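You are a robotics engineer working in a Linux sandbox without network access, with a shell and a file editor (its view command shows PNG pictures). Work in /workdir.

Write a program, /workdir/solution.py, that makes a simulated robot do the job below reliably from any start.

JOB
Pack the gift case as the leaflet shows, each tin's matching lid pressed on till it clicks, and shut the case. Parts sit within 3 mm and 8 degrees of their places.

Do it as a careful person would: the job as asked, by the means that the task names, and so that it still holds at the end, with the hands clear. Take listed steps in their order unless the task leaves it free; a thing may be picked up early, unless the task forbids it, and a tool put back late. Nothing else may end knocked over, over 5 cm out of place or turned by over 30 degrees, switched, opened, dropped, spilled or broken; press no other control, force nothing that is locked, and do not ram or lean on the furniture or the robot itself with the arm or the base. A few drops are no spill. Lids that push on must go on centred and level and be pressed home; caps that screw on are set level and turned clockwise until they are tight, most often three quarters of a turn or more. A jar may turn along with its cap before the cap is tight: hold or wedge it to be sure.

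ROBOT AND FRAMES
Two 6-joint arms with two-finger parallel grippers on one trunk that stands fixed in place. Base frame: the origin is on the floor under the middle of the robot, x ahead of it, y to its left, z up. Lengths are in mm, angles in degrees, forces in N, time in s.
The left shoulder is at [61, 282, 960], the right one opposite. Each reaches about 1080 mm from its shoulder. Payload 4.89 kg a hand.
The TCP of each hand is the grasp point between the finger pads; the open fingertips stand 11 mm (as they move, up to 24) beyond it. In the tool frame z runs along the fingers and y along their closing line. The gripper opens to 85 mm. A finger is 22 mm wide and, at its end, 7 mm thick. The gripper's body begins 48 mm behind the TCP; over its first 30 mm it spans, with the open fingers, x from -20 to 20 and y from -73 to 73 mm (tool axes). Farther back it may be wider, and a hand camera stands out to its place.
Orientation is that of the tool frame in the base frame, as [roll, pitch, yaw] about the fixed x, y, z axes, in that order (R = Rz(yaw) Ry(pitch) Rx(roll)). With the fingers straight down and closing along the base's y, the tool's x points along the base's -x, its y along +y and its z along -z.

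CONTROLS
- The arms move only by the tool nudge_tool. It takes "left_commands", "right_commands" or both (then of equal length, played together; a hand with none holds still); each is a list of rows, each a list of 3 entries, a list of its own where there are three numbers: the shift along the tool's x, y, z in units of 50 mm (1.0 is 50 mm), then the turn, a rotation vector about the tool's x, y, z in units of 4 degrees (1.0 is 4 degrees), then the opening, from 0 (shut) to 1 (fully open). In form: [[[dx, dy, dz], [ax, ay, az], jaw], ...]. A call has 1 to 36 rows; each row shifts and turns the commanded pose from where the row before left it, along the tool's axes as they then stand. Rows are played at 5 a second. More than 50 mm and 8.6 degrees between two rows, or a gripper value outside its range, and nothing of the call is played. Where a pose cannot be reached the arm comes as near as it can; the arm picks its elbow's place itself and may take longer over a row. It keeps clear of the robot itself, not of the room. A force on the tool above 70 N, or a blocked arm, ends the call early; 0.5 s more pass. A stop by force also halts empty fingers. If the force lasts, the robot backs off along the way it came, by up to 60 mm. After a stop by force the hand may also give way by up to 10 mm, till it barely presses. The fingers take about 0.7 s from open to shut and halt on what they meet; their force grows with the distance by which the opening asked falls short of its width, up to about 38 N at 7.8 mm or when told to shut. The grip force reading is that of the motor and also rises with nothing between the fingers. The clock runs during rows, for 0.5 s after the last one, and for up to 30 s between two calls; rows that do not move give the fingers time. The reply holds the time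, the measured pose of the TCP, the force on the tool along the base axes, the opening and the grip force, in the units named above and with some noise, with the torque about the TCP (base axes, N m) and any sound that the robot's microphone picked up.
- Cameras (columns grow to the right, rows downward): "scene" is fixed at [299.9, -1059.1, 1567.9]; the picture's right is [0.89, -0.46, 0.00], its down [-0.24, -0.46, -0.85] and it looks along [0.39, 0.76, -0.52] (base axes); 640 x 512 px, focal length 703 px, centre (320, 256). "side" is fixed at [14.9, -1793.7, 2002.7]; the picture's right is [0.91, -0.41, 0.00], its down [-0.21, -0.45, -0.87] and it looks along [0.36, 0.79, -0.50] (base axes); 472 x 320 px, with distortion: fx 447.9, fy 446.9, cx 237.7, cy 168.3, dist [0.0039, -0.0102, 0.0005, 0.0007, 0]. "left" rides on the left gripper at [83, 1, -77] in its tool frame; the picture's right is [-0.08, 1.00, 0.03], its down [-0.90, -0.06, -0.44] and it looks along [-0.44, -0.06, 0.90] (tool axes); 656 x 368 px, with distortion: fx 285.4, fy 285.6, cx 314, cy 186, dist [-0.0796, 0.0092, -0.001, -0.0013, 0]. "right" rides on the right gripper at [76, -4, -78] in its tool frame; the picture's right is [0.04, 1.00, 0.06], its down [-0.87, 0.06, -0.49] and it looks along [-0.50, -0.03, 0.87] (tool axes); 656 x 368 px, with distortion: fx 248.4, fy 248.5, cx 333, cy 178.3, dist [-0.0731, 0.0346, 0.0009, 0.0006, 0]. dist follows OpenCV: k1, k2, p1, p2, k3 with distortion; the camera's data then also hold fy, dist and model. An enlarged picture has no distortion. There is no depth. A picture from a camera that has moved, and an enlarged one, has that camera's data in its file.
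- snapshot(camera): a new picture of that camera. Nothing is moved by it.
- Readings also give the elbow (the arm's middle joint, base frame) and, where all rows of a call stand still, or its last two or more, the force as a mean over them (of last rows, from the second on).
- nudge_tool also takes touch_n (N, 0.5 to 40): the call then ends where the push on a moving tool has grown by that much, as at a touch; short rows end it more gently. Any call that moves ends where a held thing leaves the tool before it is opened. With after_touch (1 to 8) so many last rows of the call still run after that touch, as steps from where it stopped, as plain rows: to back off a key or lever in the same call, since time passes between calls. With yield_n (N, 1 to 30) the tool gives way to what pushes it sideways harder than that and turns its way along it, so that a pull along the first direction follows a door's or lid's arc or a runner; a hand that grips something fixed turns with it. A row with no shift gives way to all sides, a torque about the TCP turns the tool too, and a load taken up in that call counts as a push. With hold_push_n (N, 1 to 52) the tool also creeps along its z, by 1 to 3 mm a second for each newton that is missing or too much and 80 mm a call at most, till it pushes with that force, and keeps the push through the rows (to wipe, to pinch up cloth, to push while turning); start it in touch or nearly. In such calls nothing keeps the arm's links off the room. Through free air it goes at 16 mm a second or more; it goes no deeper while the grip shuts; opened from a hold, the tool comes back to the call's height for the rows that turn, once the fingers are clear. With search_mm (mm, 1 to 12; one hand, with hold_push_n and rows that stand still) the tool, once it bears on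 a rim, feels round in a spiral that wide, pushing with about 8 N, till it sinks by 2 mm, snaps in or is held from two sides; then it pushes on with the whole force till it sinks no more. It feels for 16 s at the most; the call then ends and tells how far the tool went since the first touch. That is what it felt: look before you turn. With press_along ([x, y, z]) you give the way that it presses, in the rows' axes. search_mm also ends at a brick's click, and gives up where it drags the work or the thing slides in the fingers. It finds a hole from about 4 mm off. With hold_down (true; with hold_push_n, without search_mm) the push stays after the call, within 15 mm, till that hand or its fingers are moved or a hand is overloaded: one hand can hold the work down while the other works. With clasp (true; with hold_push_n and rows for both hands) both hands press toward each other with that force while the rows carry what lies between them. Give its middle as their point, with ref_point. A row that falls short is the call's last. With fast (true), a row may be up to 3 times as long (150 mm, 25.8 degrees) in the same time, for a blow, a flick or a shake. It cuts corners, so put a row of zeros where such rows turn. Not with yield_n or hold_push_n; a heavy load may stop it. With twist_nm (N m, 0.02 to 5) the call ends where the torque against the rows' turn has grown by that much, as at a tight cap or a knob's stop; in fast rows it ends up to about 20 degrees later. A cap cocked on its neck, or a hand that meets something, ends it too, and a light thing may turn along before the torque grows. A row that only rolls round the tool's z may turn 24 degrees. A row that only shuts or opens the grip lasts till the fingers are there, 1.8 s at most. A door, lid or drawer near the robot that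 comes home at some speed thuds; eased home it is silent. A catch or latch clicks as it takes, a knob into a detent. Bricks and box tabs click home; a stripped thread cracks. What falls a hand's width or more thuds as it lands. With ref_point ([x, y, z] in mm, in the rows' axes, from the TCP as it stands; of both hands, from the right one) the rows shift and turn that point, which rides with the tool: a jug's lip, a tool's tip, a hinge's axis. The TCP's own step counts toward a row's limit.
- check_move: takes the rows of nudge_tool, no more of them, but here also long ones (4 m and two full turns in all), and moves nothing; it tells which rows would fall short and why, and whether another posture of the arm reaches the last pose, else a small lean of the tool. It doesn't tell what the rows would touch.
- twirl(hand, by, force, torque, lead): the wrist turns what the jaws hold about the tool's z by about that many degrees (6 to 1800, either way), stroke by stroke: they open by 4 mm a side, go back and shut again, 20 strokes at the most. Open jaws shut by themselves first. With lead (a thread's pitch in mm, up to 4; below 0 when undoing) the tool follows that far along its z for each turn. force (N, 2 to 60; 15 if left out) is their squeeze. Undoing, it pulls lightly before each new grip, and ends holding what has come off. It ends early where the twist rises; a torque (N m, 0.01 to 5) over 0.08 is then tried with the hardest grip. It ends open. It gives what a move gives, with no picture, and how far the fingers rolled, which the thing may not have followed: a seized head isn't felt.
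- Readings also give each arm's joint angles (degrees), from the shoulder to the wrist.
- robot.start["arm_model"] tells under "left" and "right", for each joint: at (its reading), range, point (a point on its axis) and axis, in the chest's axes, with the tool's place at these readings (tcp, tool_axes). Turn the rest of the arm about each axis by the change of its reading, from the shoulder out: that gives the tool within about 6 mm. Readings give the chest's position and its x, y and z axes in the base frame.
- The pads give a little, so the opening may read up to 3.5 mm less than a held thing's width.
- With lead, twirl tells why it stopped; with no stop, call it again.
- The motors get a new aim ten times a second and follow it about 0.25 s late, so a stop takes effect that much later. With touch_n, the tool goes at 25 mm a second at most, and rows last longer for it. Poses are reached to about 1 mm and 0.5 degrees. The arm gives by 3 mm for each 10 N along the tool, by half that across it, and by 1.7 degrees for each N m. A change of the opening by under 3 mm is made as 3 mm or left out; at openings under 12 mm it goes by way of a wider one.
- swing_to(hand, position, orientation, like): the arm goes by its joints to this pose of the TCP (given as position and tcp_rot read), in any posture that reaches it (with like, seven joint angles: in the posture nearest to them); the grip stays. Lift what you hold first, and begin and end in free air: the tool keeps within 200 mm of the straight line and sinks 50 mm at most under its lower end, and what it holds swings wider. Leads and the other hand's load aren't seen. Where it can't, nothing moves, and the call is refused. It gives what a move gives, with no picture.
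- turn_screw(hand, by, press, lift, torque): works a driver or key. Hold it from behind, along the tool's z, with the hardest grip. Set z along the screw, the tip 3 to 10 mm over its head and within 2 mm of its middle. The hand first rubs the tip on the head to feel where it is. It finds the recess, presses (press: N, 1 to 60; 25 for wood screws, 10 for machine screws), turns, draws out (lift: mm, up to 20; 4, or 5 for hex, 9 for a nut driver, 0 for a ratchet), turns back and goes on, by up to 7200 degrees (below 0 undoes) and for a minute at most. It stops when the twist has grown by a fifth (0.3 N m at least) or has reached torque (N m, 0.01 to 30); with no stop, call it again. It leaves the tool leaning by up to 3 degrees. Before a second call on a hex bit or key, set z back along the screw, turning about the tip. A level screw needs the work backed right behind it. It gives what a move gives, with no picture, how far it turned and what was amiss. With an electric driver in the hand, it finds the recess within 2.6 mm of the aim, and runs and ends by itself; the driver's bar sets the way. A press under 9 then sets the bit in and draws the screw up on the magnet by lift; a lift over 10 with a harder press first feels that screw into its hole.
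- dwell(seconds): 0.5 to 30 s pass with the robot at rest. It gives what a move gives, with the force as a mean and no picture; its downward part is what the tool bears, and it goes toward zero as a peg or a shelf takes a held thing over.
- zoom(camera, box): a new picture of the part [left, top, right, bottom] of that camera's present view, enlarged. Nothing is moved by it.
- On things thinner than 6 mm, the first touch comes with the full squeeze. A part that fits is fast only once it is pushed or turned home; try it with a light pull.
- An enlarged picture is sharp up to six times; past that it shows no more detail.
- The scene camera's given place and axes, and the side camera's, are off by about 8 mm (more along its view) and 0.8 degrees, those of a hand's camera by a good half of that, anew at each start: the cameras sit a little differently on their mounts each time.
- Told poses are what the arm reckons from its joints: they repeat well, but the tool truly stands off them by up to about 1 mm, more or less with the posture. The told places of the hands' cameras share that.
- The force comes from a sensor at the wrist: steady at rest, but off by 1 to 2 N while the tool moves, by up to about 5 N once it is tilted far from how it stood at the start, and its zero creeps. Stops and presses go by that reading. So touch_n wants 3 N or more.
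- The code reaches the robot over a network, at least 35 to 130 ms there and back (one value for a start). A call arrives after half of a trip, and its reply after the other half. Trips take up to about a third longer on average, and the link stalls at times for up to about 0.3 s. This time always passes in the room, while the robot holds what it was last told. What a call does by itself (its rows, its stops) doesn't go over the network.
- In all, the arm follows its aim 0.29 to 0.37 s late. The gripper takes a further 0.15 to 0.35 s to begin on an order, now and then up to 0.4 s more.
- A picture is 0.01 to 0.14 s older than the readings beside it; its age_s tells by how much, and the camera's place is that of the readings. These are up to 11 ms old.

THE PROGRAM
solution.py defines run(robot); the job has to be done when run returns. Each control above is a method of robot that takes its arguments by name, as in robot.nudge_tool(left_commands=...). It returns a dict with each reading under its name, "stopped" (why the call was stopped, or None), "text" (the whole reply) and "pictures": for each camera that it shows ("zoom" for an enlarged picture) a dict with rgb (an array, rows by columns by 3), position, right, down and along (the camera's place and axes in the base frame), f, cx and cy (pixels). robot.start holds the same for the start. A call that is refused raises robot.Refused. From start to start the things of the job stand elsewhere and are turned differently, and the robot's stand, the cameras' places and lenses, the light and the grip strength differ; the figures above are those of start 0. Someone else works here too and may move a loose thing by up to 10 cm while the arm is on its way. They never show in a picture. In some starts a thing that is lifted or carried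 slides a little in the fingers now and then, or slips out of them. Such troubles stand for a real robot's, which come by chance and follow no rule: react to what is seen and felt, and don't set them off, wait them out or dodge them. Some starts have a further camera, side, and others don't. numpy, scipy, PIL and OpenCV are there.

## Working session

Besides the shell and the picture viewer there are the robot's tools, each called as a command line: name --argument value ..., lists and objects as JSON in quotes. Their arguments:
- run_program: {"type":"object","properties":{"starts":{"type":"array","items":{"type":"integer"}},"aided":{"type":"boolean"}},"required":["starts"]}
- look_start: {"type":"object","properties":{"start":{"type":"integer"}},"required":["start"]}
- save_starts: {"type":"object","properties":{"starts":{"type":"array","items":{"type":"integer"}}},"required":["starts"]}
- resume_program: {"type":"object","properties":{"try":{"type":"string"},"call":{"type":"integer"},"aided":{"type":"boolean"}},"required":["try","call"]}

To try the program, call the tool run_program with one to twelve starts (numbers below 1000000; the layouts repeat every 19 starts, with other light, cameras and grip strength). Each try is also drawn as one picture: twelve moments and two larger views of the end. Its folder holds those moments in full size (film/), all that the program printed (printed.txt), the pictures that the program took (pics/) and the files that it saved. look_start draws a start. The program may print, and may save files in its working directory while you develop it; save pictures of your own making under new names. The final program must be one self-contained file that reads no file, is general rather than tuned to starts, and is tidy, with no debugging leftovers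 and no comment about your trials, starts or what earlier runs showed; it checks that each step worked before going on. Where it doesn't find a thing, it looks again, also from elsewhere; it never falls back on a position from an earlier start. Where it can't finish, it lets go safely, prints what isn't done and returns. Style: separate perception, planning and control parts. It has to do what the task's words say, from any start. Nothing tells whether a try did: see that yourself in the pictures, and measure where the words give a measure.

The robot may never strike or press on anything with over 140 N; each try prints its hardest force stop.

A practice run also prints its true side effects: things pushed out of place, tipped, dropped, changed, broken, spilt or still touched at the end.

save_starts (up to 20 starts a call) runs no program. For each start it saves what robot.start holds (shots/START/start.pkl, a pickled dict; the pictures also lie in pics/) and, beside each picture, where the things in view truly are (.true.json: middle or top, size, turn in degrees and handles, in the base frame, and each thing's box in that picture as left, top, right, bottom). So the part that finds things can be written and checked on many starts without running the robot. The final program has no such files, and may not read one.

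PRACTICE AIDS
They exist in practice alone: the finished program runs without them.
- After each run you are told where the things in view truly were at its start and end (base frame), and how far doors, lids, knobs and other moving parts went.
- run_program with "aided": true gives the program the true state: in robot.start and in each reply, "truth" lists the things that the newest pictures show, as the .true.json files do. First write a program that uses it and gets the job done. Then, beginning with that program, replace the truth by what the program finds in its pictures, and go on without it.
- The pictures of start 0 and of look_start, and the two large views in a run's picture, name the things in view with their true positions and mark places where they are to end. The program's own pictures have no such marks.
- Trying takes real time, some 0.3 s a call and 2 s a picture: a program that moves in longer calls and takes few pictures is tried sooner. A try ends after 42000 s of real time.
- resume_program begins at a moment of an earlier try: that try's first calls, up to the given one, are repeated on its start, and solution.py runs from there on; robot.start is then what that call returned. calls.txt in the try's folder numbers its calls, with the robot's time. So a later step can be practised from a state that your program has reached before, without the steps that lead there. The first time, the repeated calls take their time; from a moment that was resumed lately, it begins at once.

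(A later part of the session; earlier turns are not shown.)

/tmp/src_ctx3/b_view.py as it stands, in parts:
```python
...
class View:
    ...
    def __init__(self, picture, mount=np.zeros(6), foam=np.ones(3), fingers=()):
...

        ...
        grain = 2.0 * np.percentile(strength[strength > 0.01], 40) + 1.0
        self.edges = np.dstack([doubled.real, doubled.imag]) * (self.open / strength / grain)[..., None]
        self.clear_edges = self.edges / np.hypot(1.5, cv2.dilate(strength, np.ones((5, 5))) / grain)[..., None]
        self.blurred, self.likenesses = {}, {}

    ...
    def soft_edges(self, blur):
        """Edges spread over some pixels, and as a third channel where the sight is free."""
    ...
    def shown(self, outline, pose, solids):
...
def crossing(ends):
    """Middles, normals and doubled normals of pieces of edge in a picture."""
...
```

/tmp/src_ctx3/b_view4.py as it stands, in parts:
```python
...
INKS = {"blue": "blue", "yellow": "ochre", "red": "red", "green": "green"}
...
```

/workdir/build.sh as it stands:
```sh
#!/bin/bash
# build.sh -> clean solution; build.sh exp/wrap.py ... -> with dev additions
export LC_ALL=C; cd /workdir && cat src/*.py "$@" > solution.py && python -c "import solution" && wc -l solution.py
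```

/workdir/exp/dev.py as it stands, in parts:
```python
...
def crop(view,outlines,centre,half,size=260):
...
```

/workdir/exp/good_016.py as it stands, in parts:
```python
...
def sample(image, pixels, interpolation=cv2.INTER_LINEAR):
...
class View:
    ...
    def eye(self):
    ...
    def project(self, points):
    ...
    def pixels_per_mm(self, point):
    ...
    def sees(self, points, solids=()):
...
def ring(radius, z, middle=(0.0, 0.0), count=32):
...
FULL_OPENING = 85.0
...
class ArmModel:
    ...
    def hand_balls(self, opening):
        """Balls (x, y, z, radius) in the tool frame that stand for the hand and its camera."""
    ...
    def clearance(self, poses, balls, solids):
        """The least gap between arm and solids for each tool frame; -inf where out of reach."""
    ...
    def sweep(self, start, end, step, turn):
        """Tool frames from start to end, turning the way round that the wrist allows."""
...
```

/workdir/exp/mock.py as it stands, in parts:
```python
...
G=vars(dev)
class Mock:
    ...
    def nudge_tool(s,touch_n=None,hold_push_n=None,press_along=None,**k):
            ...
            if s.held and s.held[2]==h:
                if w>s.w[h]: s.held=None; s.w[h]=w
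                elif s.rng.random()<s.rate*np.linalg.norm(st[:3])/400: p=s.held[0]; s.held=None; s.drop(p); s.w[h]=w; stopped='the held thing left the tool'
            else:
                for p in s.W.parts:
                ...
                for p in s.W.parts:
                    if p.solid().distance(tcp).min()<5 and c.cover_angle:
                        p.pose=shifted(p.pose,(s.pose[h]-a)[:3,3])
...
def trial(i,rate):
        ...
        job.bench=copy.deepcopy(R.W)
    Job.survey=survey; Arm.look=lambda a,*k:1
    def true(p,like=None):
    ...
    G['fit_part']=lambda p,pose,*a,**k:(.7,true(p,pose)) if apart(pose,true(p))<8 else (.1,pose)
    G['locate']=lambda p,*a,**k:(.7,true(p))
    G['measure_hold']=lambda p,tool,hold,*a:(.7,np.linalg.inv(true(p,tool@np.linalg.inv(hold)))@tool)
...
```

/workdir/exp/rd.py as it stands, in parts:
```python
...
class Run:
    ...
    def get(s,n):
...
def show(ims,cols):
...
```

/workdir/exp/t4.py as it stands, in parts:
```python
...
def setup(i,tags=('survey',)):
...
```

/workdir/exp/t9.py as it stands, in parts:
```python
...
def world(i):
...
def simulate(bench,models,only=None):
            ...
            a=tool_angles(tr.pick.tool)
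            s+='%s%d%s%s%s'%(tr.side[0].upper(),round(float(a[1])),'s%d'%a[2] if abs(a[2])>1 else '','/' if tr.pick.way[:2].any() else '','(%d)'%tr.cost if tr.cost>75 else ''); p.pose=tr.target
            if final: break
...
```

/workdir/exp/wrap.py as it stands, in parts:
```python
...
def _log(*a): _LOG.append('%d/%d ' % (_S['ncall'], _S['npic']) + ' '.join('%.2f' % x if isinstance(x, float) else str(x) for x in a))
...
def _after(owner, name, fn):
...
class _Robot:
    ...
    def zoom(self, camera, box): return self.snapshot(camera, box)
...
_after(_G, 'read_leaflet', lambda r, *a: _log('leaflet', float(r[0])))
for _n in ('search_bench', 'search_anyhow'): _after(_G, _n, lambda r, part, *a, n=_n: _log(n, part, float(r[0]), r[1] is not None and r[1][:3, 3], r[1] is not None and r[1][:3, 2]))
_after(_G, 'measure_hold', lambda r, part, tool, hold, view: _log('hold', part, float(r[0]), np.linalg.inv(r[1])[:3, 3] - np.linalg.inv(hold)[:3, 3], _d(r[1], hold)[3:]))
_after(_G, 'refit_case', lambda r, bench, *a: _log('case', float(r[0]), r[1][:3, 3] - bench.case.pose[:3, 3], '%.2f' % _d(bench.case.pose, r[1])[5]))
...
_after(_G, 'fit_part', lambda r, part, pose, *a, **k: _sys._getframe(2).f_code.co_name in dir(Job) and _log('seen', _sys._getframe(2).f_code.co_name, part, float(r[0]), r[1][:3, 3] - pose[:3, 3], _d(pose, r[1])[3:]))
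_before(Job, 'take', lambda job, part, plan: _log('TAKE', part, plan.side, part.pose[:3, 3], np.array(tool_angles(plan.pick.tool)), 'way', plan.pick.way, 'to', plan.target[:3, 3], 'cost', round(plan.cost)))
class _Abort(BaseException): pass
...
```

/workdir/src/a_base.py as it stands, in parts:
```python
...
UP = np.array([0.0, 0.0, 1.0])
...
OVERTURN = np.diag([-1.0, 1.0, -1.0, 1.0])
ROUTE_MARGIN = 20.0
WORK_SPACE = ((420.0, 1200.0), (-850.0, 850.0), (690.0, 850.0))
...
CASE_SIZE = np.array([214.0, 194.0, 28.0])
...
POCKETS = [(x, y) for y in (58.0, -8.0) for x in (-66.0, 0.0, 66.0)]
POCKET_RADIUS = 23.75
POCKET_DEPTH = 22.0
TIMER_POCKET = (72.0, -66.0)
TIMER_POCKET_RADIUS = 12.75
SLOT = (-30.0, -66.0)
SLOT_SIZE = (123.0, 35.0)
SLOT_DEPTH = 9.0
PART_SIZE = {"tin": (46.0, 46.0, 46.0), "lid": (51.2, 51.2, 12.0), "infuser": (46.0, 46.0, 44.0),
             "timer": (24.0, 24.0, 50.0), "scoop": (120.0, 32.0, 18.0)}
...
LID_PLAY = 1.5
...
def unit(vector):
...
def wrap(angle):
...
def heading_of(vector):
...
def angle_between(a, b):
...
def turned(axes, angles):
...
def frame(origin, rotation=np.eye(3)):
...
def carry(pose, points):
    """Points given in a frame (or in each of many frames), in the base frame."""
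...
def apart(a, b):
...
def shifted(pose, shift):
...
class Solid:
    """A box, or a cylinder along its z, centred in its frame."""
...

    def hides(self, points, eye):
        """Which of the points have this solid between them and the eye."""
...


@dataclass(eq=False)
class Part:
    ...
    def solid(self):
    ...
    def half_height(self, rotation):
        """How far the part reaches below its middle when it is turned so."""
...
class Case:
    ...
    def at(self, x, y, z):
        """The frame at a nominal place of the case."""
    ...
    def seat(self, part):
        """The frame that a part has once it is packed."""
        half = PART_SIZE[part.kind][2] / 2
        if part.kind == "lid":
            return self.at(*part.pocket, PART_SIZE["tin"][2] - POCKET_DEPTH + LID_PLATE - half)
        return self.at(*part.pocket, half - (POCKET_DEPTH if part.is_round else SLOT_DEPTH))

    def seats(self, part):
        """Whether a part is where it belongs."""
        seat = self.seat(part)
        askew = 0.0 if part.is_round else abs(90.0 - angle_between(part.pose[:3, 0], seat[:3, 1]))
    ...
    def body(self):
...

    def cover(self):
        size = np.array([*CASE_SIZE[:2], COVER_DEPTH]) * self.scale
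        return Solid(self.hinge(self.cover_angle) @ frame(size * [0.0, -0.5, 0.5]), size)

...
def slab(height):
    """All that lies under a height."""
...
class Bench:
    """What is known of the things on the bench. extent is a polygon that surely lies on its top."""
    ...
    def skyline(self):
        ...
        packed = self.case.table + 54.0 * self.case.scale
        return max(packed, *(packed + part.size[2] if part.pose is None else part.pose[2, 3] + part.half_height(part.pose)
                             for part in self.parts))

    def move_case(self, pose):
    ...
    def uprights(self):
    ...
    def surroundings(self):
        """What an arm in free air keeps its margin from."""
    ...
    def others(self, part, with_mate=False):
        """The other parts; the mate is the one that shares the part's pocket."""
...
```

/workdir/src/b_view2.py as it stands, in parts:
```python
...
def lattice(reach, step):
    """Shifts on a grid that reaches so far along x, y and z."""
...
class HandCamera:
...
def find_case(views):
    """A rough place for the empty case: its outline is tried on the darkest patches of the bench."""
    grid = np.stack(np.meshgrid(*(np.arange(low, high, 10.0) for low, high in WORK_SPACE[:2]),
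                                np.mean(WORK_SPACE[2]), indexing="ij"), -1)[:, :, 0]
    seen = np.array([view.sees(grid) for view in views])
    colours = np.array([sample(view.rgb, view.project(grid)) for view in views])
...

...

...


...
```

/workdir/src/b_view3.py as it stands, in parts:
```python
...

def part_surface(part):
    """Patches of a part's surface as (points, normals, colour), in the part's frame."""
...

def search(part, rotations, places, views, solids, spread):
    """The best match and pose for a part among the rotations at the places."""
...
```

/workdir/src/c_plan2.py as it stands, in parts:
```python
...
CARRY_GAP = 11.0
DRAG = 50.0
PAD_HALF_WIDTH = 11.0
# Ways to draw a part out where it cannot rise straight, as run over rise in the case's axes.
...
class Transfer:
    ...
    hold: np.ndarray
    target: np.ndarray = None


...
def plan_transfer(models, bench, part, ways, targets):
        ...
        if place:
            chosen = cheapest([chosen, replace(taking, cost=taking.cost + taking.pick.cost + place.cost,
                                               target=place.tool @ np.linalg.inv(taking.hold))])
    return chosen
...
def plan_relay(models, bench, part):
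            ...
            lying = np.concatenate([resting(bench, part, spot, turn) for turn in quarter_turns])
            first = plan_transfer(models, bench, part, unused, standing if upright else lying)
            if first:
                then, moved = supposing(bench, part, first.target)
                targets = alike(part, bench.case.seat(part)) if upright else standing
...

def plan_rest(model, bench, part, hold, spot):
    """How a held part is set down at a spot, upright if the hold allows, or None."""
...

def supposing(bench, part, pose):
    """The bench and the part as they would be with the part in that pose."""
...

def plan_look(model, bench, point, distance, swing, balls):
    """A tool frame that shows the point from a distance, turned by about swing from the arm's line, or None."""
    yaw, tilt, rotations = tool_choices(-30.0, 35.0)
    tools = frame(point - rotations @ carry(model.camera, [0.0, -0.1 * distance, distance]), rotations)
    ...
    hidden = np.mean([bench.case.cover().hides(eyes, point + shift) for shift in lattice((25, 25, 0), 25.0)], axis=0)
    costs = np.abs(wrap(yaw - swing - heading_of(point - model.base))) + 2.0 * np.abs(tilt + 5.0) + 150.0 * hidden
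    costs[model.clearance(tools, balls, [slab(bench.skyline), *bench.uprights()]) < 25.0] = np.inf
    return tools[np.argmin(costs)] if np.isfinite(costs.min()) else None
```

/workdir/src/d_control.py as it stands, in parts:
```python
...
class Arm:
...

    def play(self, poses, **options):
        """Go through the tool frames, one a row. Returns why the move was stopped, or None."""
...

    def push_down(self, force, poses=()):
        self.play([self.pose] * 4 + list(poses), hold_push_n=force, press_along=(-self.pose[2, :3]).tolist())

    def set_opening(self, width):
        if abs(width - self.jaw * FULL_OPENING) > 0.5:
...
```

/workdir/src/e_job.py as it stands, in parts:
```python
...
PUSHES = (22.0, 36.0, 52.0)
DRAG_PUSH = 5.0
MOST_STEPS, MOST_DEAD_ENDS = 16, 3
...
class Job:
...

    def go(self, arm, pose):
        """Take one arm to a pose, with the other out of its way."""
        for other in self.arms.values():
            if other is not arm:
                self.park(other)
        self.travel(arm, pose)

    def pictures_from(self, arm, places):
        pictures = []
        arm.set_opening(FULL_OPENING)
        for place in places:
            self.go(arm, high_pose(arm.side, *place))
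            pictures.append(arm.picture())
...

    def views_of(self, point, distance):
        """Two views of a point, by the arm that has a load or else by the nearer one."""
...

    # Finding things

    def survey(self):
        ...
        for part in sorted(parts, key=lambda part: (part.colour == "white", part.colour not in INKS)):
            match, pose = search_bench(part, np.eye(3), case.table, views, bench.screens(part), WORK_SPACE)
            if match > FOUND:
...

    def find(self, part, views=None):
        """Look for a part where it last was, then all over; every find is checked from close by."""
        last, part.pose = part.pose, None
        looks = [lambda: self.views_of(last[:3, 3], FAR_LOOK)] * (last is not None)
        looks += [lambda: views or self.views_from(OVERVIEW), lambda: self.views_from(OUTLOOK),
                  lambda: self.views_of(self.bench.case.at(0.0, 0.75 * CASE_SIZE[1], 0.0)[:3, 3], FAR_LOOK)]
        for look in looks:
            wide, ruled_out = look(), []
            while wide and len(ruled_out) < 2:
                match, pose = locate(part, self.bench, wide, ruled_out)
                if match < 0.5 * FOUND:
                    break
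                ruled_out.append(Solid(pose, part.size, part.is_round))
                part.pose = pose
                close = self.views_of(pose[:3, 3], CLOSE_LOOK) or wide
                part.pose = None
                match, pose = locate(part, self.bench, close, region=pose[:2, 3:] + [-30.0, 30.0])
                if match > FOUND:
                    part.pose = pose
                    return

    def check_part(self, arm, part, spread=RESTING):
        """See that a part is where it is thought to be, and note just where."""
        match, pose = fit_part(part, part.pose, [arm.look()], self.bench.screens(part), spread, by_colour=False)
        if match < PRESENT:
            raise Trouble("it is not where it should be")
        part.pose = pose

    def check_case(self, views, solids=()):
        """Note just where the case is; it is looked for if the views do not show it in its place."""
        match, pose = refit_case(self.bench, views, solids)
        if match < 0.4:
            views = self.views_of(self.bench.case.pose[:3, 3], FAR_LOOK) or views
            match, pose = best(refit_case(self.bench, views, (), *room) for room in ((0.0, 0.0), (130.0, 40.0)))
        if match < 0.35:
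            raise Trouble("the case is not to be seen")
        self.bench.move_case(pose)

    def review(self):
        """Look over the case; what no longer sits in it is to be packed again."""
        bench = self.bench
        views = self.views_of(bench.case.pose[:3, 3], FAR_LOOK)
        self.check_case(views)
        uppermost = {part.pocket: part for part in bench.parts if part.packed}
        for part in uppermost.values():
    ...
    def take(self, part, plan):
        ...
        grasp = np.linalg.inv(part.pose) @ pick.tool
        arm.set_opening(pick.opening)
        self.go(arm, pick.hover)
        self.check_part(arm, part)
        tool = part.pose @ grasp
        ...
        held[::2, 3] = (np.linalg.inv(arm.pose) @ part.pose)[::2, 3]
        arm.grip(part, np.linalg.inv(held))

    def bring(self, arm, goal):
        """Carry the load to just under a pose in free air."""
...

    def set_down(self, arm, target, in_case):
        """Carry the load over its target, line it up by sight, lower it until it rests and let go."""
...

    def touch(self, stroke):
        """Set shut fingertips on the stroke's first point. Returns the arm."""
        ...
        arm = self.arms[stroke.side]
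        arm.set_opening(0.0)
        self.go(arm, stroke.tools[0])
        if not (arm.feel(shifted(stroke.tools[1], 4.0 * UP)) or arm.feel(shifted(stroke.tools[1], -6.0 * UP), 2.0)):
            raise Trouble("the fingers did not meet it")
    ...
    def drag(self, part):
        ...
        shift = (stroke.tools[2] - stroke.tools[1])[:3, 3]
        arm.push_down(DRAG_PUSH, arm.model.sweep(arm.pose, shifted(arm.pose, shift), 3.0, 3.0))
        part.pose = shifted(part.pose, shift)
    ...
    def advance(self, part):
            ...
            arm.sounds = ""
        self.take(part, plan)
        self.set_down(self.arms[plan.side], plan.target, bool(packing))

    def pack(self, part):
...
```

View /workdir/view/m.png

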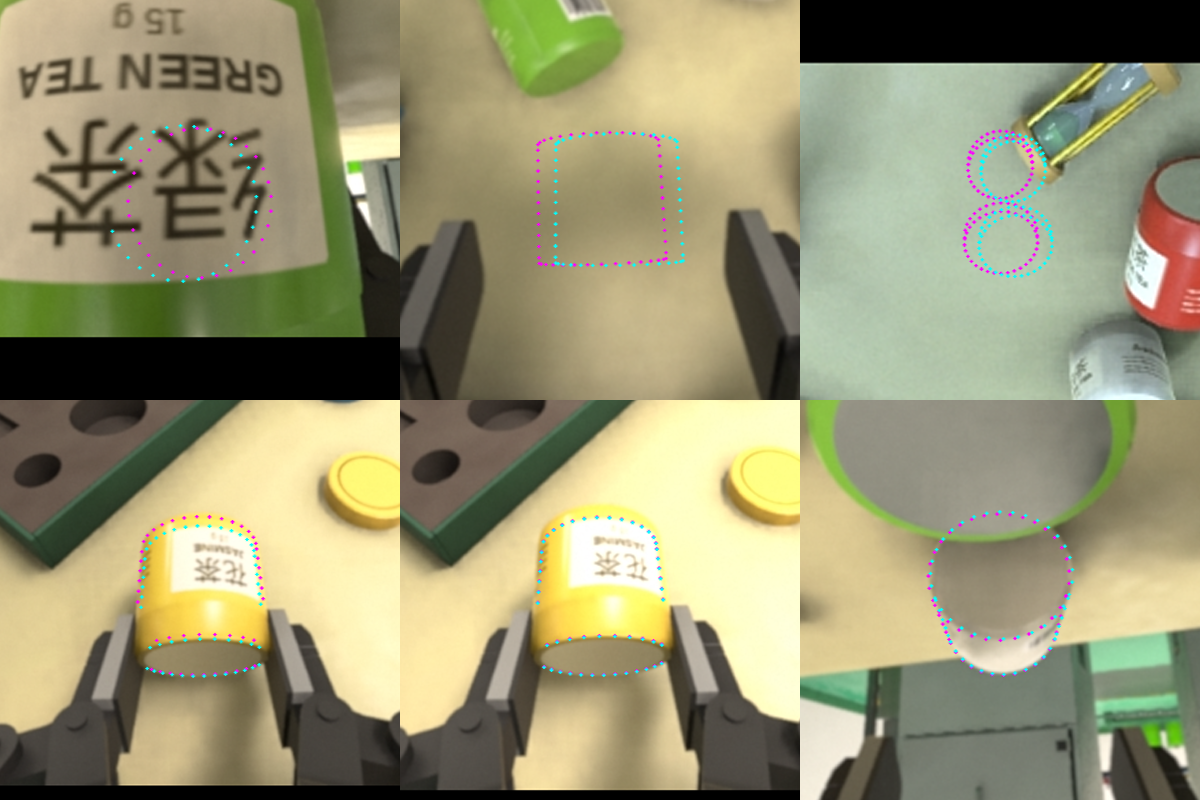

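```bash
cd /workdir && export OMP_NUM_THREADS=1
python - <<'EOF'
def edit(p,*pairs):
    s=open(p).read()
    for a,b in pairs:
        if isinstance(a,tuple):
            i=s.index(a[0]); j=s.index(a[1],i) if a[1] else len(s); s=s[:i]+b+s[j:]
        else:
            assert a in s,(p,a); s=s.replace(a,b)
    open(p,'w').write(s)
open('exp/ed.py','w').write('''def edit(p,*pairs):
    p='/workdir/'+p; s=open(p).read()
    for a,b in pairs:
        if isinstance(a,tuple):
            i=s.index(a[0]); j=s.index(a[1],i) if a[1] else len(s); s=s[:i]+b+s[j:]
        else:
            assert a in s,(p,a); s=s.replace(a,b)
    open(p,'w').write(s)
''')
edit('src/a_base.py',
(("    def hides(self","@dataclass(eq=False)"),'''    def passage(self, points, rays):
        """How far along the rays from the points they enter and leave this solid."""
        half = np.asarray(self.size) / 2
        start = (points - self.pose[:3, 3]) @ self.pose[:3, :3]
        ray = rays @ self.pose[:3, :3] + 1e-9
        bounds = np.sort([(-half - start) / ray, (half - start) / ray], axis=0)
        enter, leave = bounds[0].max(-1), bounds[1].min(-1)
        if self.is_round:
            span = np.sum(ray[..., :2] ** 2, -1)
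            middle = -np.sum(start[..., :2] * ray[..., :2], -1) / span
            outside = (np.sum(start[..., :2] ** 2, -1) - half[0] ** 2) / span
            chord = np.sqrt(np.maximum(middle ** 2 - outside, 0.0))
            enter, leave = np.maximum(enter, middle - chord), np.minimum(leave, middle + chord)
        return enter, leave

    def hides(self, points, eye):
        """Which of the points have this solid between them and the eye."""
        enter, leave = self.passage(points, eye - points)
        return np.maximum(enter, 0.005) < np.minimum(leave, 1.0)

    def height_over(self, points):
        """How high this solid reaches straight above each point."""
        enter, leave = self.passage(points, UP)
        return np.where(enter < leave, leave, 0.0)


'''),
('''    def cover(self):
''','''    def height_over(self, points):
        """How high the insert, with its hollows, reaches above points of the bench."""
        local = carry(np.linalg.inv(self.pose), points)[..., :2] / self.scale
        depth = SLOT_DEPTH * np.all(np.abs(local - SLOT) < np.array(SLOT_SIZE) / 2, axis=-1)
        for pocket, radius in zip([TIMER_POCKET, *POCKETS], [TIMER_POCKET_RADIUS] + [POCKET_RADIUS] * len(POCKETS)):
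            depth += POCKET_DEPTH * (np.linalg.norm(local - pocket, axis=-1) < radius)
        return self.body().height_over(points) - depth * self.scale

    def cover(self):
'''),
('''        return max(packed, *(packed + part.size[2] if part.pose is None else part.pose[2, 3] + part.half_height(part.pose)
                             for part in self.parts))
''','''        tops = [packed + part.size[2] if part.pose is None else part.pose[2, 3] + part.half_height(part.pose)
                for part in self.parts]
        return max(packed, *tops)
'''))
edit('src/b_view3.py',
(("def search(part",None),'''def grid_over(region, height, step):
    axes = [np.arange(low, high, step) for low, high in region[:2]]
    return np.stack(np.meshgrid(*axes, height, indexing="ij"), -1)[:, :, 0]


class Search:
    """The search for one part among the things whose places are known."""

    def __init__(self, part, bench):
        self.part, self.table, self.solids = part, bench.case.table, bench.screens(part)
        grid = grid_over(WORK_SPACE, self.table, 2.0)
        relief = np.max([thing.height_over(grid) for thing in [bench.case, *bench.others(part, True)]], axis=0)
        self.relief = cv2.erode(relief.astype(np.float32), np.ones((3, 3)))
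        self.ruled_out = []

    def heights(self, points):
        """How far above the bench a thing comes to rest at the points."""
        cells = (points[..., :2] - np.array(WORK_SPACE)[:2, 0]) / 2.0
        return sample(self.relief, cells[..., ::-1], cv2.INTER_NEAREST)

    def tiles(self, places, views):
        """The promising ones of the places in groups, each with the nearest views that show it."""
        scores = promise(self.part, places, views)
        for pose in self.ruled_out:
            scores[np.linalg.norm(places[:, :2] - pose[:2, 3], axis=1) < 20.0] = 0.0
        likeliest = np.argsort(-scores)[:6000]
        places = places[likeliest[scores[likeliest] > 0.15 * scores.max()]]
        for tile in np.unique(places[:, :2] // 50.0, axis=0):
            group = places[np.all(places[:, :2] // 50.0 == tile, axis=1)]
            near = [view for view in views if view.sees(group).mean() > 0.2]
            if near:
                yield group, sorted(near, key=lambda view: np.linalg.norm(view.eye - group.mean(0)))[:4]

    def try_out(self, rotations, places, views):
        """The best rough score and pose among the rotations at the places."""
        score, pose = best_of(lambda eye: part_outline(self.part, eye), frame(places.mean(0), rotations),
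                              places - places.mean(0), views, 2.0)
        return score * colour_match(self.part, pose, views, self.solids), pose, views

    def refine(self, hits, spread):
        return best(fit_part(self.part, pose @ flip, views, self.solids, spread)
                    for _, pose, views in sorted(hits, key=lambda hit: -hit[0])[:6] for flip in (np.eye(4), OVERTURN))

    def on_bench(self, rest, views, region):
        """The best match and pose for the part resting so on the bench, or the other way up."""
        headings = np.arange(0.0, 1.0 if self.part.is_round and rest[2, 2] > 0.5 else 180.0, 6.0)
        places = grid_over(region, self.table + self.part.half_height(rest), 4.0).reshape(-1, 3)
        foot = ring(0.4 * self.part.size.min(), 0.0, count=6)[:, 0]
        places = places[self.heights(places[:, None] + foot).max(1) < 1.0]
        tiles = self.tiles(places, views) if len(places) else []
        return self.refine([self.try_out(turned("z", headings[:, None]) @ rest, *tile) for tile in tiles], RESTING)

    def on_things(self, views, region):
        """The best match and pose for the part lying in any way in the case or on other things."""
        part = self.part
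        places = grid_over(region, self.table, 4.0 if part.is_round else 6.0).reshape(-1, 3)
        around = self.heights(places[:, None] + lattice((0.5 * part.size.max(),) * 2 + (0.0,), part.size.max() / 6.1))
        places[:, 2] += (around.mean(1) + around.max(1) + part.size[2]) / 2
        places, hits = places[around.max(1) > 1.0], []
        for group, near in self.tiles(places, views) if len(places) else []:
            tries = []
            for rotation in part_rotations(part):
                points = group[:, None] + part_hull(part) @ rotation.T
                rested = group + UP * (self.table + self.heights(points) - points[..., 2]).max(1)[:, None]
                sunk = rested[:, None] - UP * np.arange(-2.0, 9.0 if part.kind == "lid" else 3.0, 4.0)[:, None]
                tries.append(self.try_out(rotation[None], sunk.reshape(-1, 3), near))
            hits += sorted(tries, key=lambda hit: -hit[0])[:3]
        return self.refine(hits, ANYHOW)

    def anywhere(self, views, region=WORK_SPACE):
        """The best match and pose for the part, however it lies; the likelier ways count for more."""
        match, pose = best(self.on_bench(turned("y", lean), views, region) for lean in (0.0, 90.0))
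        propped = self.on_things(views, region)
        return propped if propped[0] > 1.1 * match else (match, pose)


'''),
('''def part_surface(part):''','''def part_hull(part):
    """Points all over a part's outside, in its frame."""
    points = lattice((1.0, 1.0, 1.0), 1.0)
    if part.is_round:
        points[:, :2] = unit(points[:, :2])
    else:
        points = np.concatenate([points * [share, 1.0, 1.0] for share in (0.33, 0.67, 1.0)])
    return np.unique(points, axis=0) * part.size / 2


def part_rotations(part):
    """The ways in which a part may be turned; of a round one, those with its top not down."""
    if not part.is_round:
        return turned("xyz", list(itertools.product((0, -50, 50, 180), range(-24, 25, 8), range(0, 180, 6))))
    return turned("yz", [(lean, heading) for lean in range(0, 91, 15) for heading in
                         np.linspace(0.0, 360.0, 1 + round(23 * np.sin(np.radians(lean))), endpoint=False)])


def part_surface(part):'''))
edit('src/b_view2.py',
(('    grid = np.stack(np.meshgrid(*(np.arange(low, high, 10.0)','    seen = np.array'),'    grid = grid_over(WORK_SPACE, np.mean(WORK_SPACE[2]), 10.0)\n'))
edit('src/c_plan2.py',
(("def plan_look(","    yaw, tilt, rotations"),'''def plan_look(model, bench, point, distance, heading, lean, balls):
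    """A tool frame that shows the point from a distance, leaning about so far toward the heading, or None."""
'''),
("np.abs(wrap(yaw - swing - heading_of(point - model.base))) + 2.0 * np.abs(tilt + 5.0)","np.abs(wrap(yaw - heading)) + 2.0 * np.abs(tilt - lean)"))
edit('src/d_control.py',
('''    def play(self''','''    def look_closely(self, point, reach):
        """An enlarged view of all that lies within reach of a point."""
        whole = self.robot.start["pictures"][self.side]
        view = self.camera.view(whole, self.opening)
        view.told = self.pose @ self.camera.told
        size = np.array(view.rgb.shape[1::-1])
        half = size * min(reach * view.pixels_per_mm(point) / size.min(), 0.49)
        middle = np.clip(view.project(point), half, size - half)
        box = np.concatenate([middle - half, middle + half]).round().astype(int).tolist()
        return self.camera.view(self.robot.zoom(camera=self.side, box=box)["pictures"]["zoom"], self.opening)

    def play(self'''))
edit('src/e_job.py',
(("    def views_of(","    # Finding things"),'''    def views_of(self, point, part=None):
        """Two views of a point by the nearer arm; if a part is thought to be there, close ones that show its ends."""
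        for arm in sorted(self.arms.values(), key=lambda arm: np.linalg.norm(point - arm.model.base)):
            distance, lean = (CLOSE_LOOK, 10.0) if part else (FAR_LOOK, -5.0)
            headings = heading_of(point - arm.model.base) + np.array([-45.0, 45.0])
            if part and abs(part.pose[2, 2]) < 0.5:
                lean, headings = 20.0, heading_of(part.pose[:3, 2]) + np.array([0.0, 180.0])
            views = []
            for heading in headings:
                pose = plan_look(arm.model, self.bench, point, distance, heading, lean)
                if pose is not None:
                    self.go(arm, pose, FULL_OPENING)
                    views.append(arm.look_closely(point, part.size.max() / 2 + 35.0) if part else arm.look())
            if views:
                return views
        return []

'''),
('''    def go(self, arm, pose):
        """Take one arm to a pose, with the other out of its way."""
        for other in self.arms.values():
            if other is not arm:
                self.park(other)
        self.travel(arm, pose)
''','''    def go(self, arm, pose, opening):
        """Take one empty hand to a pose, with the other out of its way."""
        for other in self.arms.values():
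            if other is not arm:
                self.park(other)
        arm.set_opening(opening)
        self.travel(arm, pose)
'''),
('''        arm.set_opening(FULL_OPENING)
        for place in places:
            self.go(arm, high_pose(arm.side, *place))''','''        for place in places:
            self.go(arm, high_pose(arm.side, *place), FULL_OPENING)'''),
("search_bench(part, np.eye(3), case.table, views, bench.screens(part), WORK_SPACE)","Search(part, bench).on_bench(np.eye(3), views, WORK_SPACE)"),
(("    def find(self","    def review"),'''    def find(self, part, views=None):
        """Look for a part where it last was, then all over; every find is checked from close by."""
        last, part.pose = part.pose, None
        looks = [lambda: self.views_of(last[:3, 3])] * (last is not None)
        looks += [lambda: views or self.views_from(OVERVIEW), lambda: self.views_from(OUTLOOK),
                  lambda: self.views_of(self.bench.case.at(0.0, 0.75 * CASE_SIZE[1], 0.0)[:3, 3])]
        search, finds = Search(part, self.bench), []
        for look, enough in zip(looks, np.linspace(CERTAIN, FOUND, len(looks))):
            wide = look()
            for _ in range(2 * bool(wide)):
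                match, pose = search.anywhere(wide)
                if match < 0.5 * FOUND:
                    break
                finds.append(self.inspect(search, pose))
                if best(finds)[0] > CERTAIN:
                    break
            if best(finds)[0] > enough:
                part.pose = best(finds)[1]
                return

    def inspect(self, search, guess):
        """The match and the pose of a sought part from close views of a guess."""
        part = search.part
        part.pose = guess
        try:
            views = self.views_of(guess[:3, 3], part)
        finally:
            part.pose = None
        match, pose = search.anywhere(views, guess[:2, 3:] + [-20.0, 20.0]) if views else best([])
        search.ruled_out.append(guess)
        return match, pose if pose is None else right_way_up(part, pose, views, search.solids)

    def check_part(self, arm, part, spread=RESTING):
        """See that a part is where it is thought to be, unless it is hidden, and note just where."""
        view, screens = arm.look(), self.bench.screens(part)
        if view.sees(carry(part.pose, part_hull(part)), screens).mean() > 0.25:
            match, pose = fit_part(part, part.pose, [view], screens, spread, by_colour=False)
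            if match < PRESENT:
                raise Trouble("it is not where it should be")
            part.pose = pose

    def check_case(self, views, solids=(), reach=0.0, turn=0.0):
        """See that the case is where it is thought to be, or within reach and turn of that, and note just where."""
        match, pose = refit_case(self.bench, views, solids)
        if match < 0.5 and reach:
            match, pose = best([(match, pose), refit_case(self.bench, views, solids, reach, turn)])
        if match < 0.35:
            raise Trouble("the case is not where it should be")
        self.bench.move_case(pose)

'''),
('''        views = self.views_of(bench.case.pose[:3, 3], FAR_LOOK)
        self.check_case(views)
''','''        views = self.views_of(bench.case.pose[:3, 3]) or self.views_from(OVERVIEW)
        self.check_case(views, reach=130.0, turn=40.0)
'''),
('''        arm.set_opening(pick.opening)
        self.go(arm, pick.hover)
''','''        self.go(arm, pick.hover, pick.opening)
'''),
(("    def set_down(","    def touch("),'''    def fit_in(self, arm):
        """Carry the load over its seat, line it up by sight, lower it until it rests and let go."""
        bench, part = self.bench, arm.load
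        depth = {"lid": 10.0, "scoop": SLOT_DEPTH}.get(part.kind, POCKET_DEPTH) * part.scale
        misses = 0
        for _ in range(5):
            raised = shifted(bench.case.seat(part), 3.0 * UP)
            place = access(arm.model, bench, part, alike(part, raised), arm.hold)
            if not place or misses == 2:
                break
            self.bring(arm, place.hover)
            turn, view = np.linalg.inv(raised) @ place.tool @ np.linalg.inv(arm.hold), arm.look()
            match, hold = measure_hold(part, arm.pose, arm.hold, view)
            if match < PRESENT:
                raise Trouble("it hangs askew in the fingers")
            arm.hold = hold
            self.check_case([view], [Solid(arm.pose @ np.linalg.inv(hold), part.size + 3.0, part.is_round)])
            tool = bench.case.seat(part) @ turn @ hold
            if np.linalg.norm((tool - arm.pose)[:2, 3]) > 4.0 or angle_between(tool[:3, 2], arm.pose[:3, 2]) > 4.0:
                continue
            if arm.insert(tool, depth):
                arm.release()
                part.pose = shifted(bench.case.seat(part), UP * LID_PLAY * (part.kind == "lid"))
                arm.move(shifted(arm.pose, place.way))
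                return self.check_part(arm, part)
            arm.move(shifted(arm.pose, UP * (tool[2, 3] + depth + CARRY_GAP - arm.pose[2, 3])))
            misses += 1
        raise Trouble("it does not go into its place")

    def let_down(self, arm):
        """Lower the load until it rests and let go. A lid on its edge is first tipped toward its open side."""
        part = arm.load
        pose = arm.pose @ np.linalg.inv(arm.hold)
        arm.feel(shifted(arm.pose, UP * (self.bench.case.table + part.half_height(pose) - pose[2, 3] - 6.0)), 3.0)
        if part.kind == "lid" and abs(pose[2, 2]) < 0.5:
            arm.push_down(TIPPING_PUSH, -TIPPING * pose[:3, 2] * [1.0, 1.0, 0.0])
        arm.release()
        self.rise(arm)

    def withdraw(self):
        """After a mishap: set down what is held and take the hands up into free air."""
        for arm in self.arms.values():
            with noting("Carrying aside"):
                place = arm.load and plan_rest(arm.model, self.bench, arm.load, arm.hold)
                if place:
                    self.bring(arm, place.hover)
            with noting("Letting go"):
                if arm.load:
                    self.let_down(arm)
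            with noting("Backing out"):
                self.rise(arm)

'''),
('''        arm.set_opening(0.0)
        self.go(arm, stroke.tools[0])
''','''        self.go(arm, stroke.tools[0], 0.0)
'''),
('''        arm.set_opening(FULL_OPENING)
        self.go(arm, stroke.tools[0])
''','''        self.go(arm, stroke.tools[0], FULL_OPENING)
'''),
("arm.push_down(DRAG_PUSH, arm.model.sweep(arm.pose, shifted(arm.pose, shift), 3.0, 3.0))","arm.push_down(DRAG_PUSH, shift)"),
("DRAG_PUSH = 5.0","DRAG_PUSH, TIPPING_PUSH = 5.0, 7.0"),
('''        self.take(part, plan)
        self.set_down(self.arms[plan.side], plan.target, bool(packing))
''','''        arm = self.take(part, plan)
        if packing:
            return self.fit_in(arm)
        self.bring(arm, plan.place.hover)
        self.let_down(arm)
        self.check_part(arm, part)
'''),
('''        arm.grip(part, np.linalg.inv(held))
''','''        arm.grip(part, np.linalg.inv(held))
        return arm
'''))
edit('src/d_control.py',
(("    def push_down","    def set_opening"),'''    def push_down(self, force, shift=np.zeros(3)):
        """Bear down with a force, and keep it up over a shift."""
        poses = [self.pose] * 3 + list(self.model.sweep(self.pose, shifted(self.pose, shift), 3.0, 3.0))
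        self.play(poses, hold_push_n=force, press_along=(-self.pose[2, :3]).tolist())

'''))
edit('src/c_plan2.py',
("heading, lean, balls):","heading, lean):"),
("    costs[model.clearance(tools, balls, [slab(bench.skyline), *bench.uprights()]) < 25.0] = np.inf","    costs[model.clearance(tools, model.hand_balls(FULL_OPENING), bench.surroundings()) < ROUTE_MARGIN + 5.0] = np.inf"),
("    target: np.ndarray = None\n","    place: Access = None\n"),
('''            chosen = cheapest([chosen, replace(taking, cost=taking.cost + taking.pick.cost + place.cost,
                                               target=place.tool @ np.linalg.inv(taking.hold))])''',
'''            chosen = cheapest([chosen, replace(taking, cost=taking.cost + taking.pick.cost + place.cost, place=place)])'''),
("supposing(bench, part, first.target)","supposing(bench, part, first.place.tool @ np.linalg.inv(first.hold))"),
('''            first = plan_transfer(models, bench, part, unused, standing if upright else lying)
            if first:
''','''            if part.kind == "lid":
                lying = shifted(lying, -0.6 * TIPPING * UP)
            first = plan_transfer(models, bench, part, unused, standing if upright else lying)
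            if first and part.kind == "lid" and not upright:
                return first
            if first:
'''),
("DRAG = 50.0\n","DRAG, TIPPING = 50.0, 18.0\n"),
(("def plan_rest(","def supposing"),'''def plan_rest(model, bench, part, hold):
    """Where a held part is set down on the bench, upright if the hold allows, or None."""
    for lean, spot in itertools.product((0.0, 90.0, -90.0, 180.0), free_spots(bench, part)):
        place = access(model, bench, part, shifted(resting(bench, part, spot, turned("y", lean)), 3.0 * UP), hold)
        if place:
            return place
    return None


'''))
open('src/b_view5.py','a').write('''def right_way_up(part, pose, views, solids):
    return pose


''')
edit('exp/wrap.py',
(("for _n in ('search_bench'","_after(_G, 'measure_hold'"),"for _n in ('on_bench', 'on_things'): _after(Search, _n, lambda r, s, *a, n=_n: _log(n, s.part, float(r[0]), r[1] is not None and r[1][:3, 3], r[1] is not None and r[1][:3, 2]))\n"),
("plan.target[:3, 3]","plan.place.tool[:3, 3]"))
edit('exp/mock.py',
("    G['locate']=lambda p,*a,**k:(.7,true(p))","    Search.anywhere=lambda s,*a,**k:(.7,true(s.part)); G['right_way_up']=lambda p,pose,*a:pose"),
("Arm.look=lambda a,*k:1","Arm.look=Arm.look_closely=lambda a,*k:type('V',(),dict(sees=lambda *a:np.ones(1)))"),
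("                if w>s.w[h]: s.held=None; s.w[h]=w","                if w>s.w[h]:\n                    p=s.held[0]; s.held=None; s.w[h]=w\n                    if p.kind=='lid' and abs(p.pose[2,2])<.5: p.pose=frame([*p.pose[:2,3],s.W.case.table+p.size[2]/2])"),
("if p.solid().distance(tcp).min()<5 and c.cover_angle:","if p.solid().distance(tcp).min()<5 and c.cover_angle and not s.held:"))
edit('exp/t9.py',("p.pose=tr.target","p.pose=tr.place.tool@np.linalg.inv(tr.hold)"))
EOF
./build.sh; python exp/lint.py | head -3; W=600 exp/mk 0.3 0 1 2 3 4 5
```

```text
1932 solution.py
unknown ['trouble']
unused ['run']
attr? []
0 ok 280 2773 53s drop(white tin 0) drop(red tin 0) drop(red tin 180 on case) drop(red tin 0) drop(white lid 180) [The white lid: it is not where it should be.] drop(green lid 0)
1 ok 211 1957 34s drop(blue tin 180) drop(blue tin 0) drop(steel infuser 90)
2 ok 199 1800 29s drop(yellow tin 0 on case) drop(wooden scoop 0)
3 ok 285 2805 53s drop(white tin 180 on case) drop(yellow tin 0) drop(yellow tin 0 on case) drop(green tin 0 on case) drop(green lid 180 on case) [The green lid: it is not where it should be.] drop(green lid 0)
4 FAIL 223 2538 53s drop(green tin 90 on case) drop(green tin 90 on case) [The green tin: no hand can get at it.] drop(white lid 180) drop(white lid 0) drop(blue lid 0) drop(red lid 0) [Not done: the green tin is not packed; the green lid is not packed; the case is not shut.]
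5 ok 300 3198 58s drop(white tin 0) drop(blue tin 90) drop(blue tin 0) drop(yellow tin 0) drop(yellow lid 0) drop(green lid 0) drop(green lid 0) drop(steel infuser 0)
```

```bash
cd /workdir/exp && export OMP_NUM_THREADS=1; cat > t15.py <<'EOF'
"""radial and axial edge profiles in zoomed views"""
from rd import *
def al(v,o,pose):
    o=v.shown(o,pose,[])
    if len(o)<3: return 0
    m,_,d=crossing(v.project(carry(pose,o))); return np.sum(sample(v.soft_edges(1),m)[:,:2]*d,1).mean()
for name,ns in (('017_start19',(16,34,44,64,91)),('017_start25',(16,26,46,86,106))):
    r=Run(name)
    for n in ns:
        e=r.get(n); vs=[e['view'],r.get(n+2)['view']]; p=e['P'][e['tag'][1]]; t=min([t for t in e['truth'] if t['name'].endswith(p.kind)],key=lambda t:np.linalg.norm(e['view'].project(np.array(t['centre']))-[328,184]))
        c=np.array(t['centre']); t0=time.time(); m,pose=Search(p,e['bench']).anywhere(vs,c[:2,None]+[-20,20]); t0=time.time()-t0
        if angle_between(pose[:3,2],p.pose[:3,2] if t['tilt']==90 else UP*np.cos(np.radians(t['tilt'])))>90: pose=pose@OVERTURN
        v=vs[0]; eye=carry(np.linalg.inv(pose),v.eye); S=p.scale
        if t['tilt']==90: prof=[al(v,ring(23,z)[ring(1,0).mean(1)@unit(eye)>.3]*S,pose) for z in np.arange(-23,23.1,.5)]
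        else: prof=[al(v,ring(rr,np.sign(eye[2])*PART_SIZE[p.kind][2]/2)*S,pose) for rr in np.arange(18,27,.25)]
        print(n,p,t['tilt'],'%.2f %.1fs'%(m,t0),(pose[:3,3]-c).round(1),''.join(' .23456789'[int(np.clip(x*10,0,9))] for x in prof))
EOF
python t15.py
```

```text
16 white tin 90 0.40 1.7s [-10.    2.8   1. ]                                                                                              
34 blue tin 90 0.51 2.0s [-0.4 -0.9  1. ] 654443322222.....2.  .                    2233443332.  .3333322..      .3.   ..222333332.... 
44 yellow tin 0 0.85 1.9s [ 0.1 -0.   0.8]   .24788642.2356777665322......     
64 red tin 180 0.76 1.6s [-0.6 -0.2  0.8]            .46876666543322...  .....
91 white lid 180 0.80 2.4s [ 0.3 -0.8  0.6] 443444444433333332224676422246775322
16 white tin 90 0.53 3.1s [ 1.  -1.7 -0.2] 2    43                                                            .3                 .365...
26 white tin 180 0.77 2.9s [ 0.1  0.3 -0.1]             245434565322......    . 
46 yellow tin 90 0.62 1.9s [ 1.2  1.  -0.2] 2.  3.          .                      .                          24                  .2483  
86 blue lid 180 0.88 1.7s [-0.1 -0.2  0.2] 555555444544444433345787533468886544
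106 yellow lid 180 0.70 2.3s [-4.6  3.2 -0.1] 222.22344455667777777776666666665554
```

```bash
cd /workdir/exp && export OMP_NUM_THREADS=1; cat t12.py | head -30; cat > t16.py <<'EOF'
from rd import *
ims=[]
for name,n in (('017_start19',16),('017_start25',106),('017_start19',34)):
    r=Run(name); e=r.get(n); vs=[e['view'],r.get(n+2)['view']]; p=e['P'][e['tag'][1]]; t=min([t for t in e['truth'] if t['name'].endswith(p.kind)],key=lambda t:np.linalg.norm(e['view'].project(np.array(t['centre']))-[328,184]))
    c=np.array(t['centre']); m,pose=Search(p,e['bench']).anywhere(vs,c[:2,None]+[-20,20]); print(m,pose[:3,3]-c)
    for v in vs:
        ims.append(crop(v,[carry(pose,shown_outlines(p,pose,[v],[])[0])],c,50,300))
    v.rgb=np.dstack([np.linalg.norm(v.clear_edges,axis=2)*255]*3); ims.append(crop(v,[],c,50,300))
show(ims,3)
EOF
python t16.py
```

```text
from t4 import *
E=[]
for i in range(19):
    L,T,cams=setup(i); tc=true_case(T); V=[l['view'] for l in L if l['tag']=='survey']
    case=find_case(V); s=calibrate(case,list(cams.values()),V); c=case
    E.append(np.r_[c.pose[:3,3]-tc.pose[:3,3],wrap(heading_of(c.pose[:3,0])-heading_of(tc.pose[:3,0])),100*(c.scale/tc.scale-1),s])
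print(np.mean(E,0),np.std(E,0),np.abs(E).max(0),np.min(E,0)[-1])
C=pickle.load(open('calib.pkl','rb')); E=[]
for i in range(19):
    tc=true_case(__import__('t9').D[i][0]); E.append(np.r_[C[i][0][:3,3]-tc.pose[:3,3],100*(C[i][1]/tc.scale-1)])
print('old',np.mean(E,0),np.std(E,0),np.abs(E).max(0))
0.3951416276773707 [-10.04   2.84   0.96]
0.6956135377688872 [-4.61  3.25 -0.12]
0.5090203548724223 [-0.41 -0.86  0.98]
```

View /workdir/view/m.png

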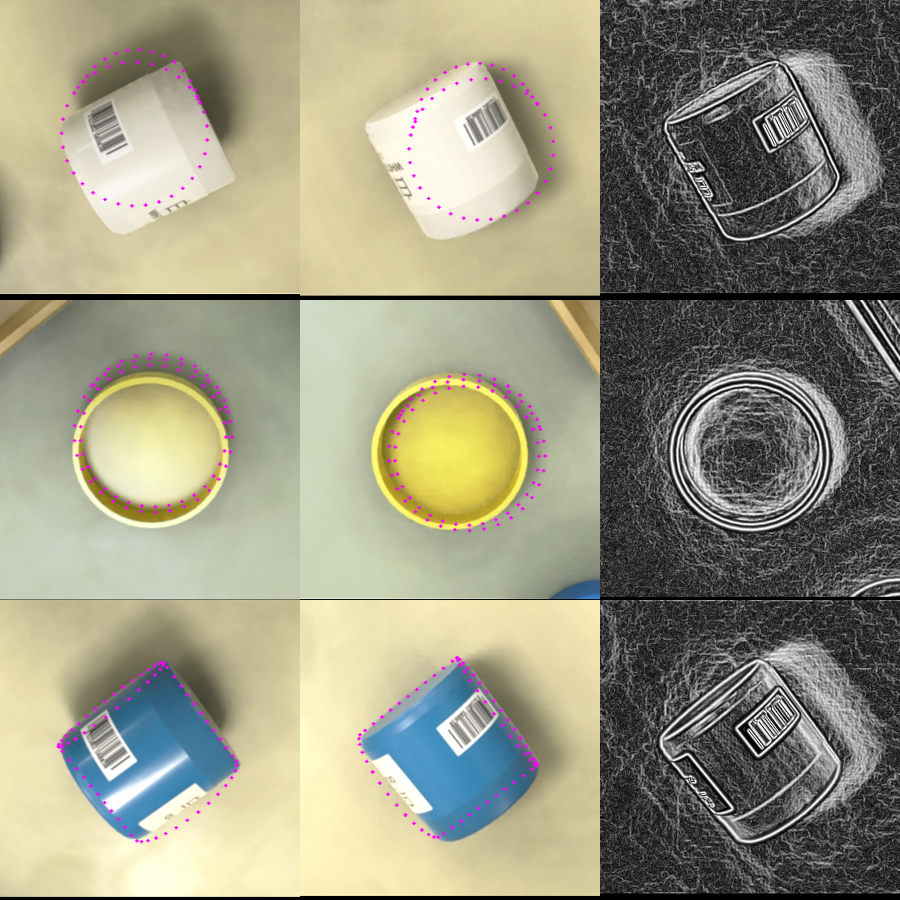

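```bash
cd /workdir/exp && export OMP_NUM_THREADS=1 OPENBLAS_NUM_THREADS=1; cat t4.py | head -14; cat > t17.py <<'EOF'
"""survey regression: true and best false match for each part"""
from t4 import *
import t9
from collections import defaultdict
M=defaultdict(list); C=[]
for i in range(19):
    L,T,cams=setup(i); V=[l['view'] for l in L if l['tag']=='survey']; W,_=t9.world(i)
    case=find_case(V); s=calibrate(case,list(cams.values()),V)
    C.append(np.r_[case.pose[:3,3]-W.case.pose[:3,3],100*(case.scale/W.case.scale-1),s])
    for h,c in cams.items(): c.find_foam(case,[l['view'] for l in L if l['tag']=='survey' and l['side']==h])
    parts=[replace(p,pose=None,scale=case.scale) for p in W.parts]; b=Bench(case,W.sheet,parts); tp={str(p):p.pose for p in W.parts}
    for p in sorted(parts,key=lambda p:(p.colour=='white',p.colour not in INKS)):
        S=Search(p,b); m,pose=S.on_bench(np.eye(3),V,WORK_SPACE); S.ruled_out=[shifted(tp[str(p)],d) for d in lattice((15,15,0),15.)]; f=S.on_bench(np.eye(3),V,WORK_SPACE)[0]
        p.pose=pose; d=apart(pose,tp[str(p)]); M[str(p) if p.colour not in INKS else p.kind].append((m,f,m-f,d))
        if d>4: print('WRONG',i,p,m,d)
print('case',np.mean(C,0),np.abs(C).max(0),np.min(C,0)[-1])
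for k,v in M.items(): v=np.array(v); print('%-14s true %.2f..%.2f false %.2f..%.2f margin %.2f err %.1f..%.1f'%(k,v[:,0].min(),v[:,0].mean(),v[:,1].mean(),v[:,1].max(),v[:,2].min(),v[:,3].mean(),v[:,3].max()))
EOF
python t17.py > /tmp/a.txt 2>&1 & sleep 5; python - <<'EOF'
from ed import edit
edit('src/b_view.py',
('''        self.edges = np.dstack([doubled.real, doubled.imag]) * (self.open / strength / grain)[..., None]
        self.clear_edges = self.edges / np.hypot(1.5, cv2.dilate(strength, np.ones((5, 5))) / grain)[..., None]
''','''        sharp = cv2.morphologyEx(strength, cv2.MORPH_TOPHAT, np.ones((7, 7))) / grain
        self.edges = np.dstack([doubled.real, doubled.imag]) * (self.open * sharp / strength ** 2)[..., None]
        self.clear_edges = self.edges / np.hypot(1.5, cv2.dilate(sharp, np.ones((5, 5))))[..., None]
'''))
EOF
python t17.py > /tmp/b.txt 2>&1; wait; cat /tmp/a.txt /tmp/b.txt; python t15.py
```

```text
from dev import *
import pickle
def setup(i,tags=('survey',)):
    L=data.load(i); T=data.truths(L)
    cams={}
    for side in('left','right'):
        ls=[l for l in L if l['side']==side and l['tag']=='survey']
        cams[side]=HandCamera(ls[0]['pic'],ls[0]['tool']); cams[side].find_pads([l['pic'] for l in ls],np.mean([l['opening'] for l in ls]))
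    for l in L: 
        if l['tag'] in tags: l['view']=cams[l['side']].view(l['pic'],l['opening'])
    return L,T,cams
if __name__=='__main__':
  out={}
  for i in range(19):
Still running in the background as job /tmp/bash_jobs.1000/cde464556145 (pid 4657).
```

```bash
tail -n +15 /tmp/bash_jobs.1000/cde464556145/stdout; cat /tmp/bash_jobs.1000/cde464556145/stderr | tail -5
```

```text
case [ 0.26  0.1   0.4  -0.14  0.86] [1.62 1.03 1.34 0.44 0.9 ] 0.7898327192017499
tin            true 0.54..0.62 false 0.24..0.41 margin 0.13 err 0.9..2.2
lid            true 0.42..0.76 false 0.11..0.34 margin 0.22 err 1.0..2.2
wooden scoop   true 0.39..0.50 false 0.21..0.38 margin 0.08 err 1.1..2.7
wooden timer   true 0.42..0.55 false 0.16..0.27 margin 0.25 err 0.8..1.8
steel infuser  true 0.51..0.58 false 0.31..0.41 margin 0.15 err 0.9..1.8
white tin      true 0.49..0.61 false 0.30..0.41 margin 0.18 err 1.2..2.5
white lid      true 0.49..0.68 false 0.40..0.51 margin 0.06 err 0.9..1.7
WRONG 11 wooden scoop 0.4225545704820891 696.6802203007886
case [ 0.25  0.07  0.35 -0.15  0.85] [1.61 1.05 1.32 0.51 0.89] 0.764285161161243
tin            true 0.49..0.57 false 0.21..0.34 margin 0.15 err 0.9..2.4
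lid            true 0.40..0.71 false 0.07..0.34 margin 0.23 err 1.0..2.2
wooden scoop   true 0.33..0.45 false 0.20..0.42 margin 0.00 err 37.7..696.7
wooden timer   true 0.39..0.51 false 0.12..0.24 margin 0.26 err 0.8..1.8
steel infuser  true 0.47..0.54 false 0.30..0.38 margin 0.14 err 0.9..1.7
white tin      true 0.45..0.56 false 0.27..0.37 margin 0.16 err 1.2..2.5
white lid      true 0.44..0.64 false 0.36..0.55 margin 0.04 err 0.9..1.7
16 white tin 90 0.50 1.8s [-0.2  1.7  1. ] .   .           2                      .                          44.                   472  
34 blue tin 90 0.52 2.1s [1.  1.5 0.8] 2. .2          .                      ..                          32                   .57322
44 yellow tin 0 0.78 2.0s [ 0.1 -0.   0.8]    2468863. .2456665432.......      
64 red tin 180 0.65 1.8s [-0.6 -0.2  0.8]             357654543322....    ... 
91 white lid 180 0.77 2.6s [ 0.3 -0.8  0.6] 222222222222222....2367642.2467642..
16 white tin 90 0.49 3.3s [ 1.  -1.7 -0.1]      43                                                             2                 .354.  
26 white tin 180 0.72 3.0s [ 0.1  0.3 -0.1]             2454335542...  .        
46 yellow tin 90 0.54 2.0s [ 1.3  1.2 -0.2] .  .2          ..                     ..                          42                   .66   
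86 blue lid 180 0.81 1.7s [-0.1 -0.2  0.2] 2222.....222222...235776422357875322
106 yellow lid 180 0.85 2.5s [0.3 0.4 0.2] 222222........22..23578642.2578642..
```

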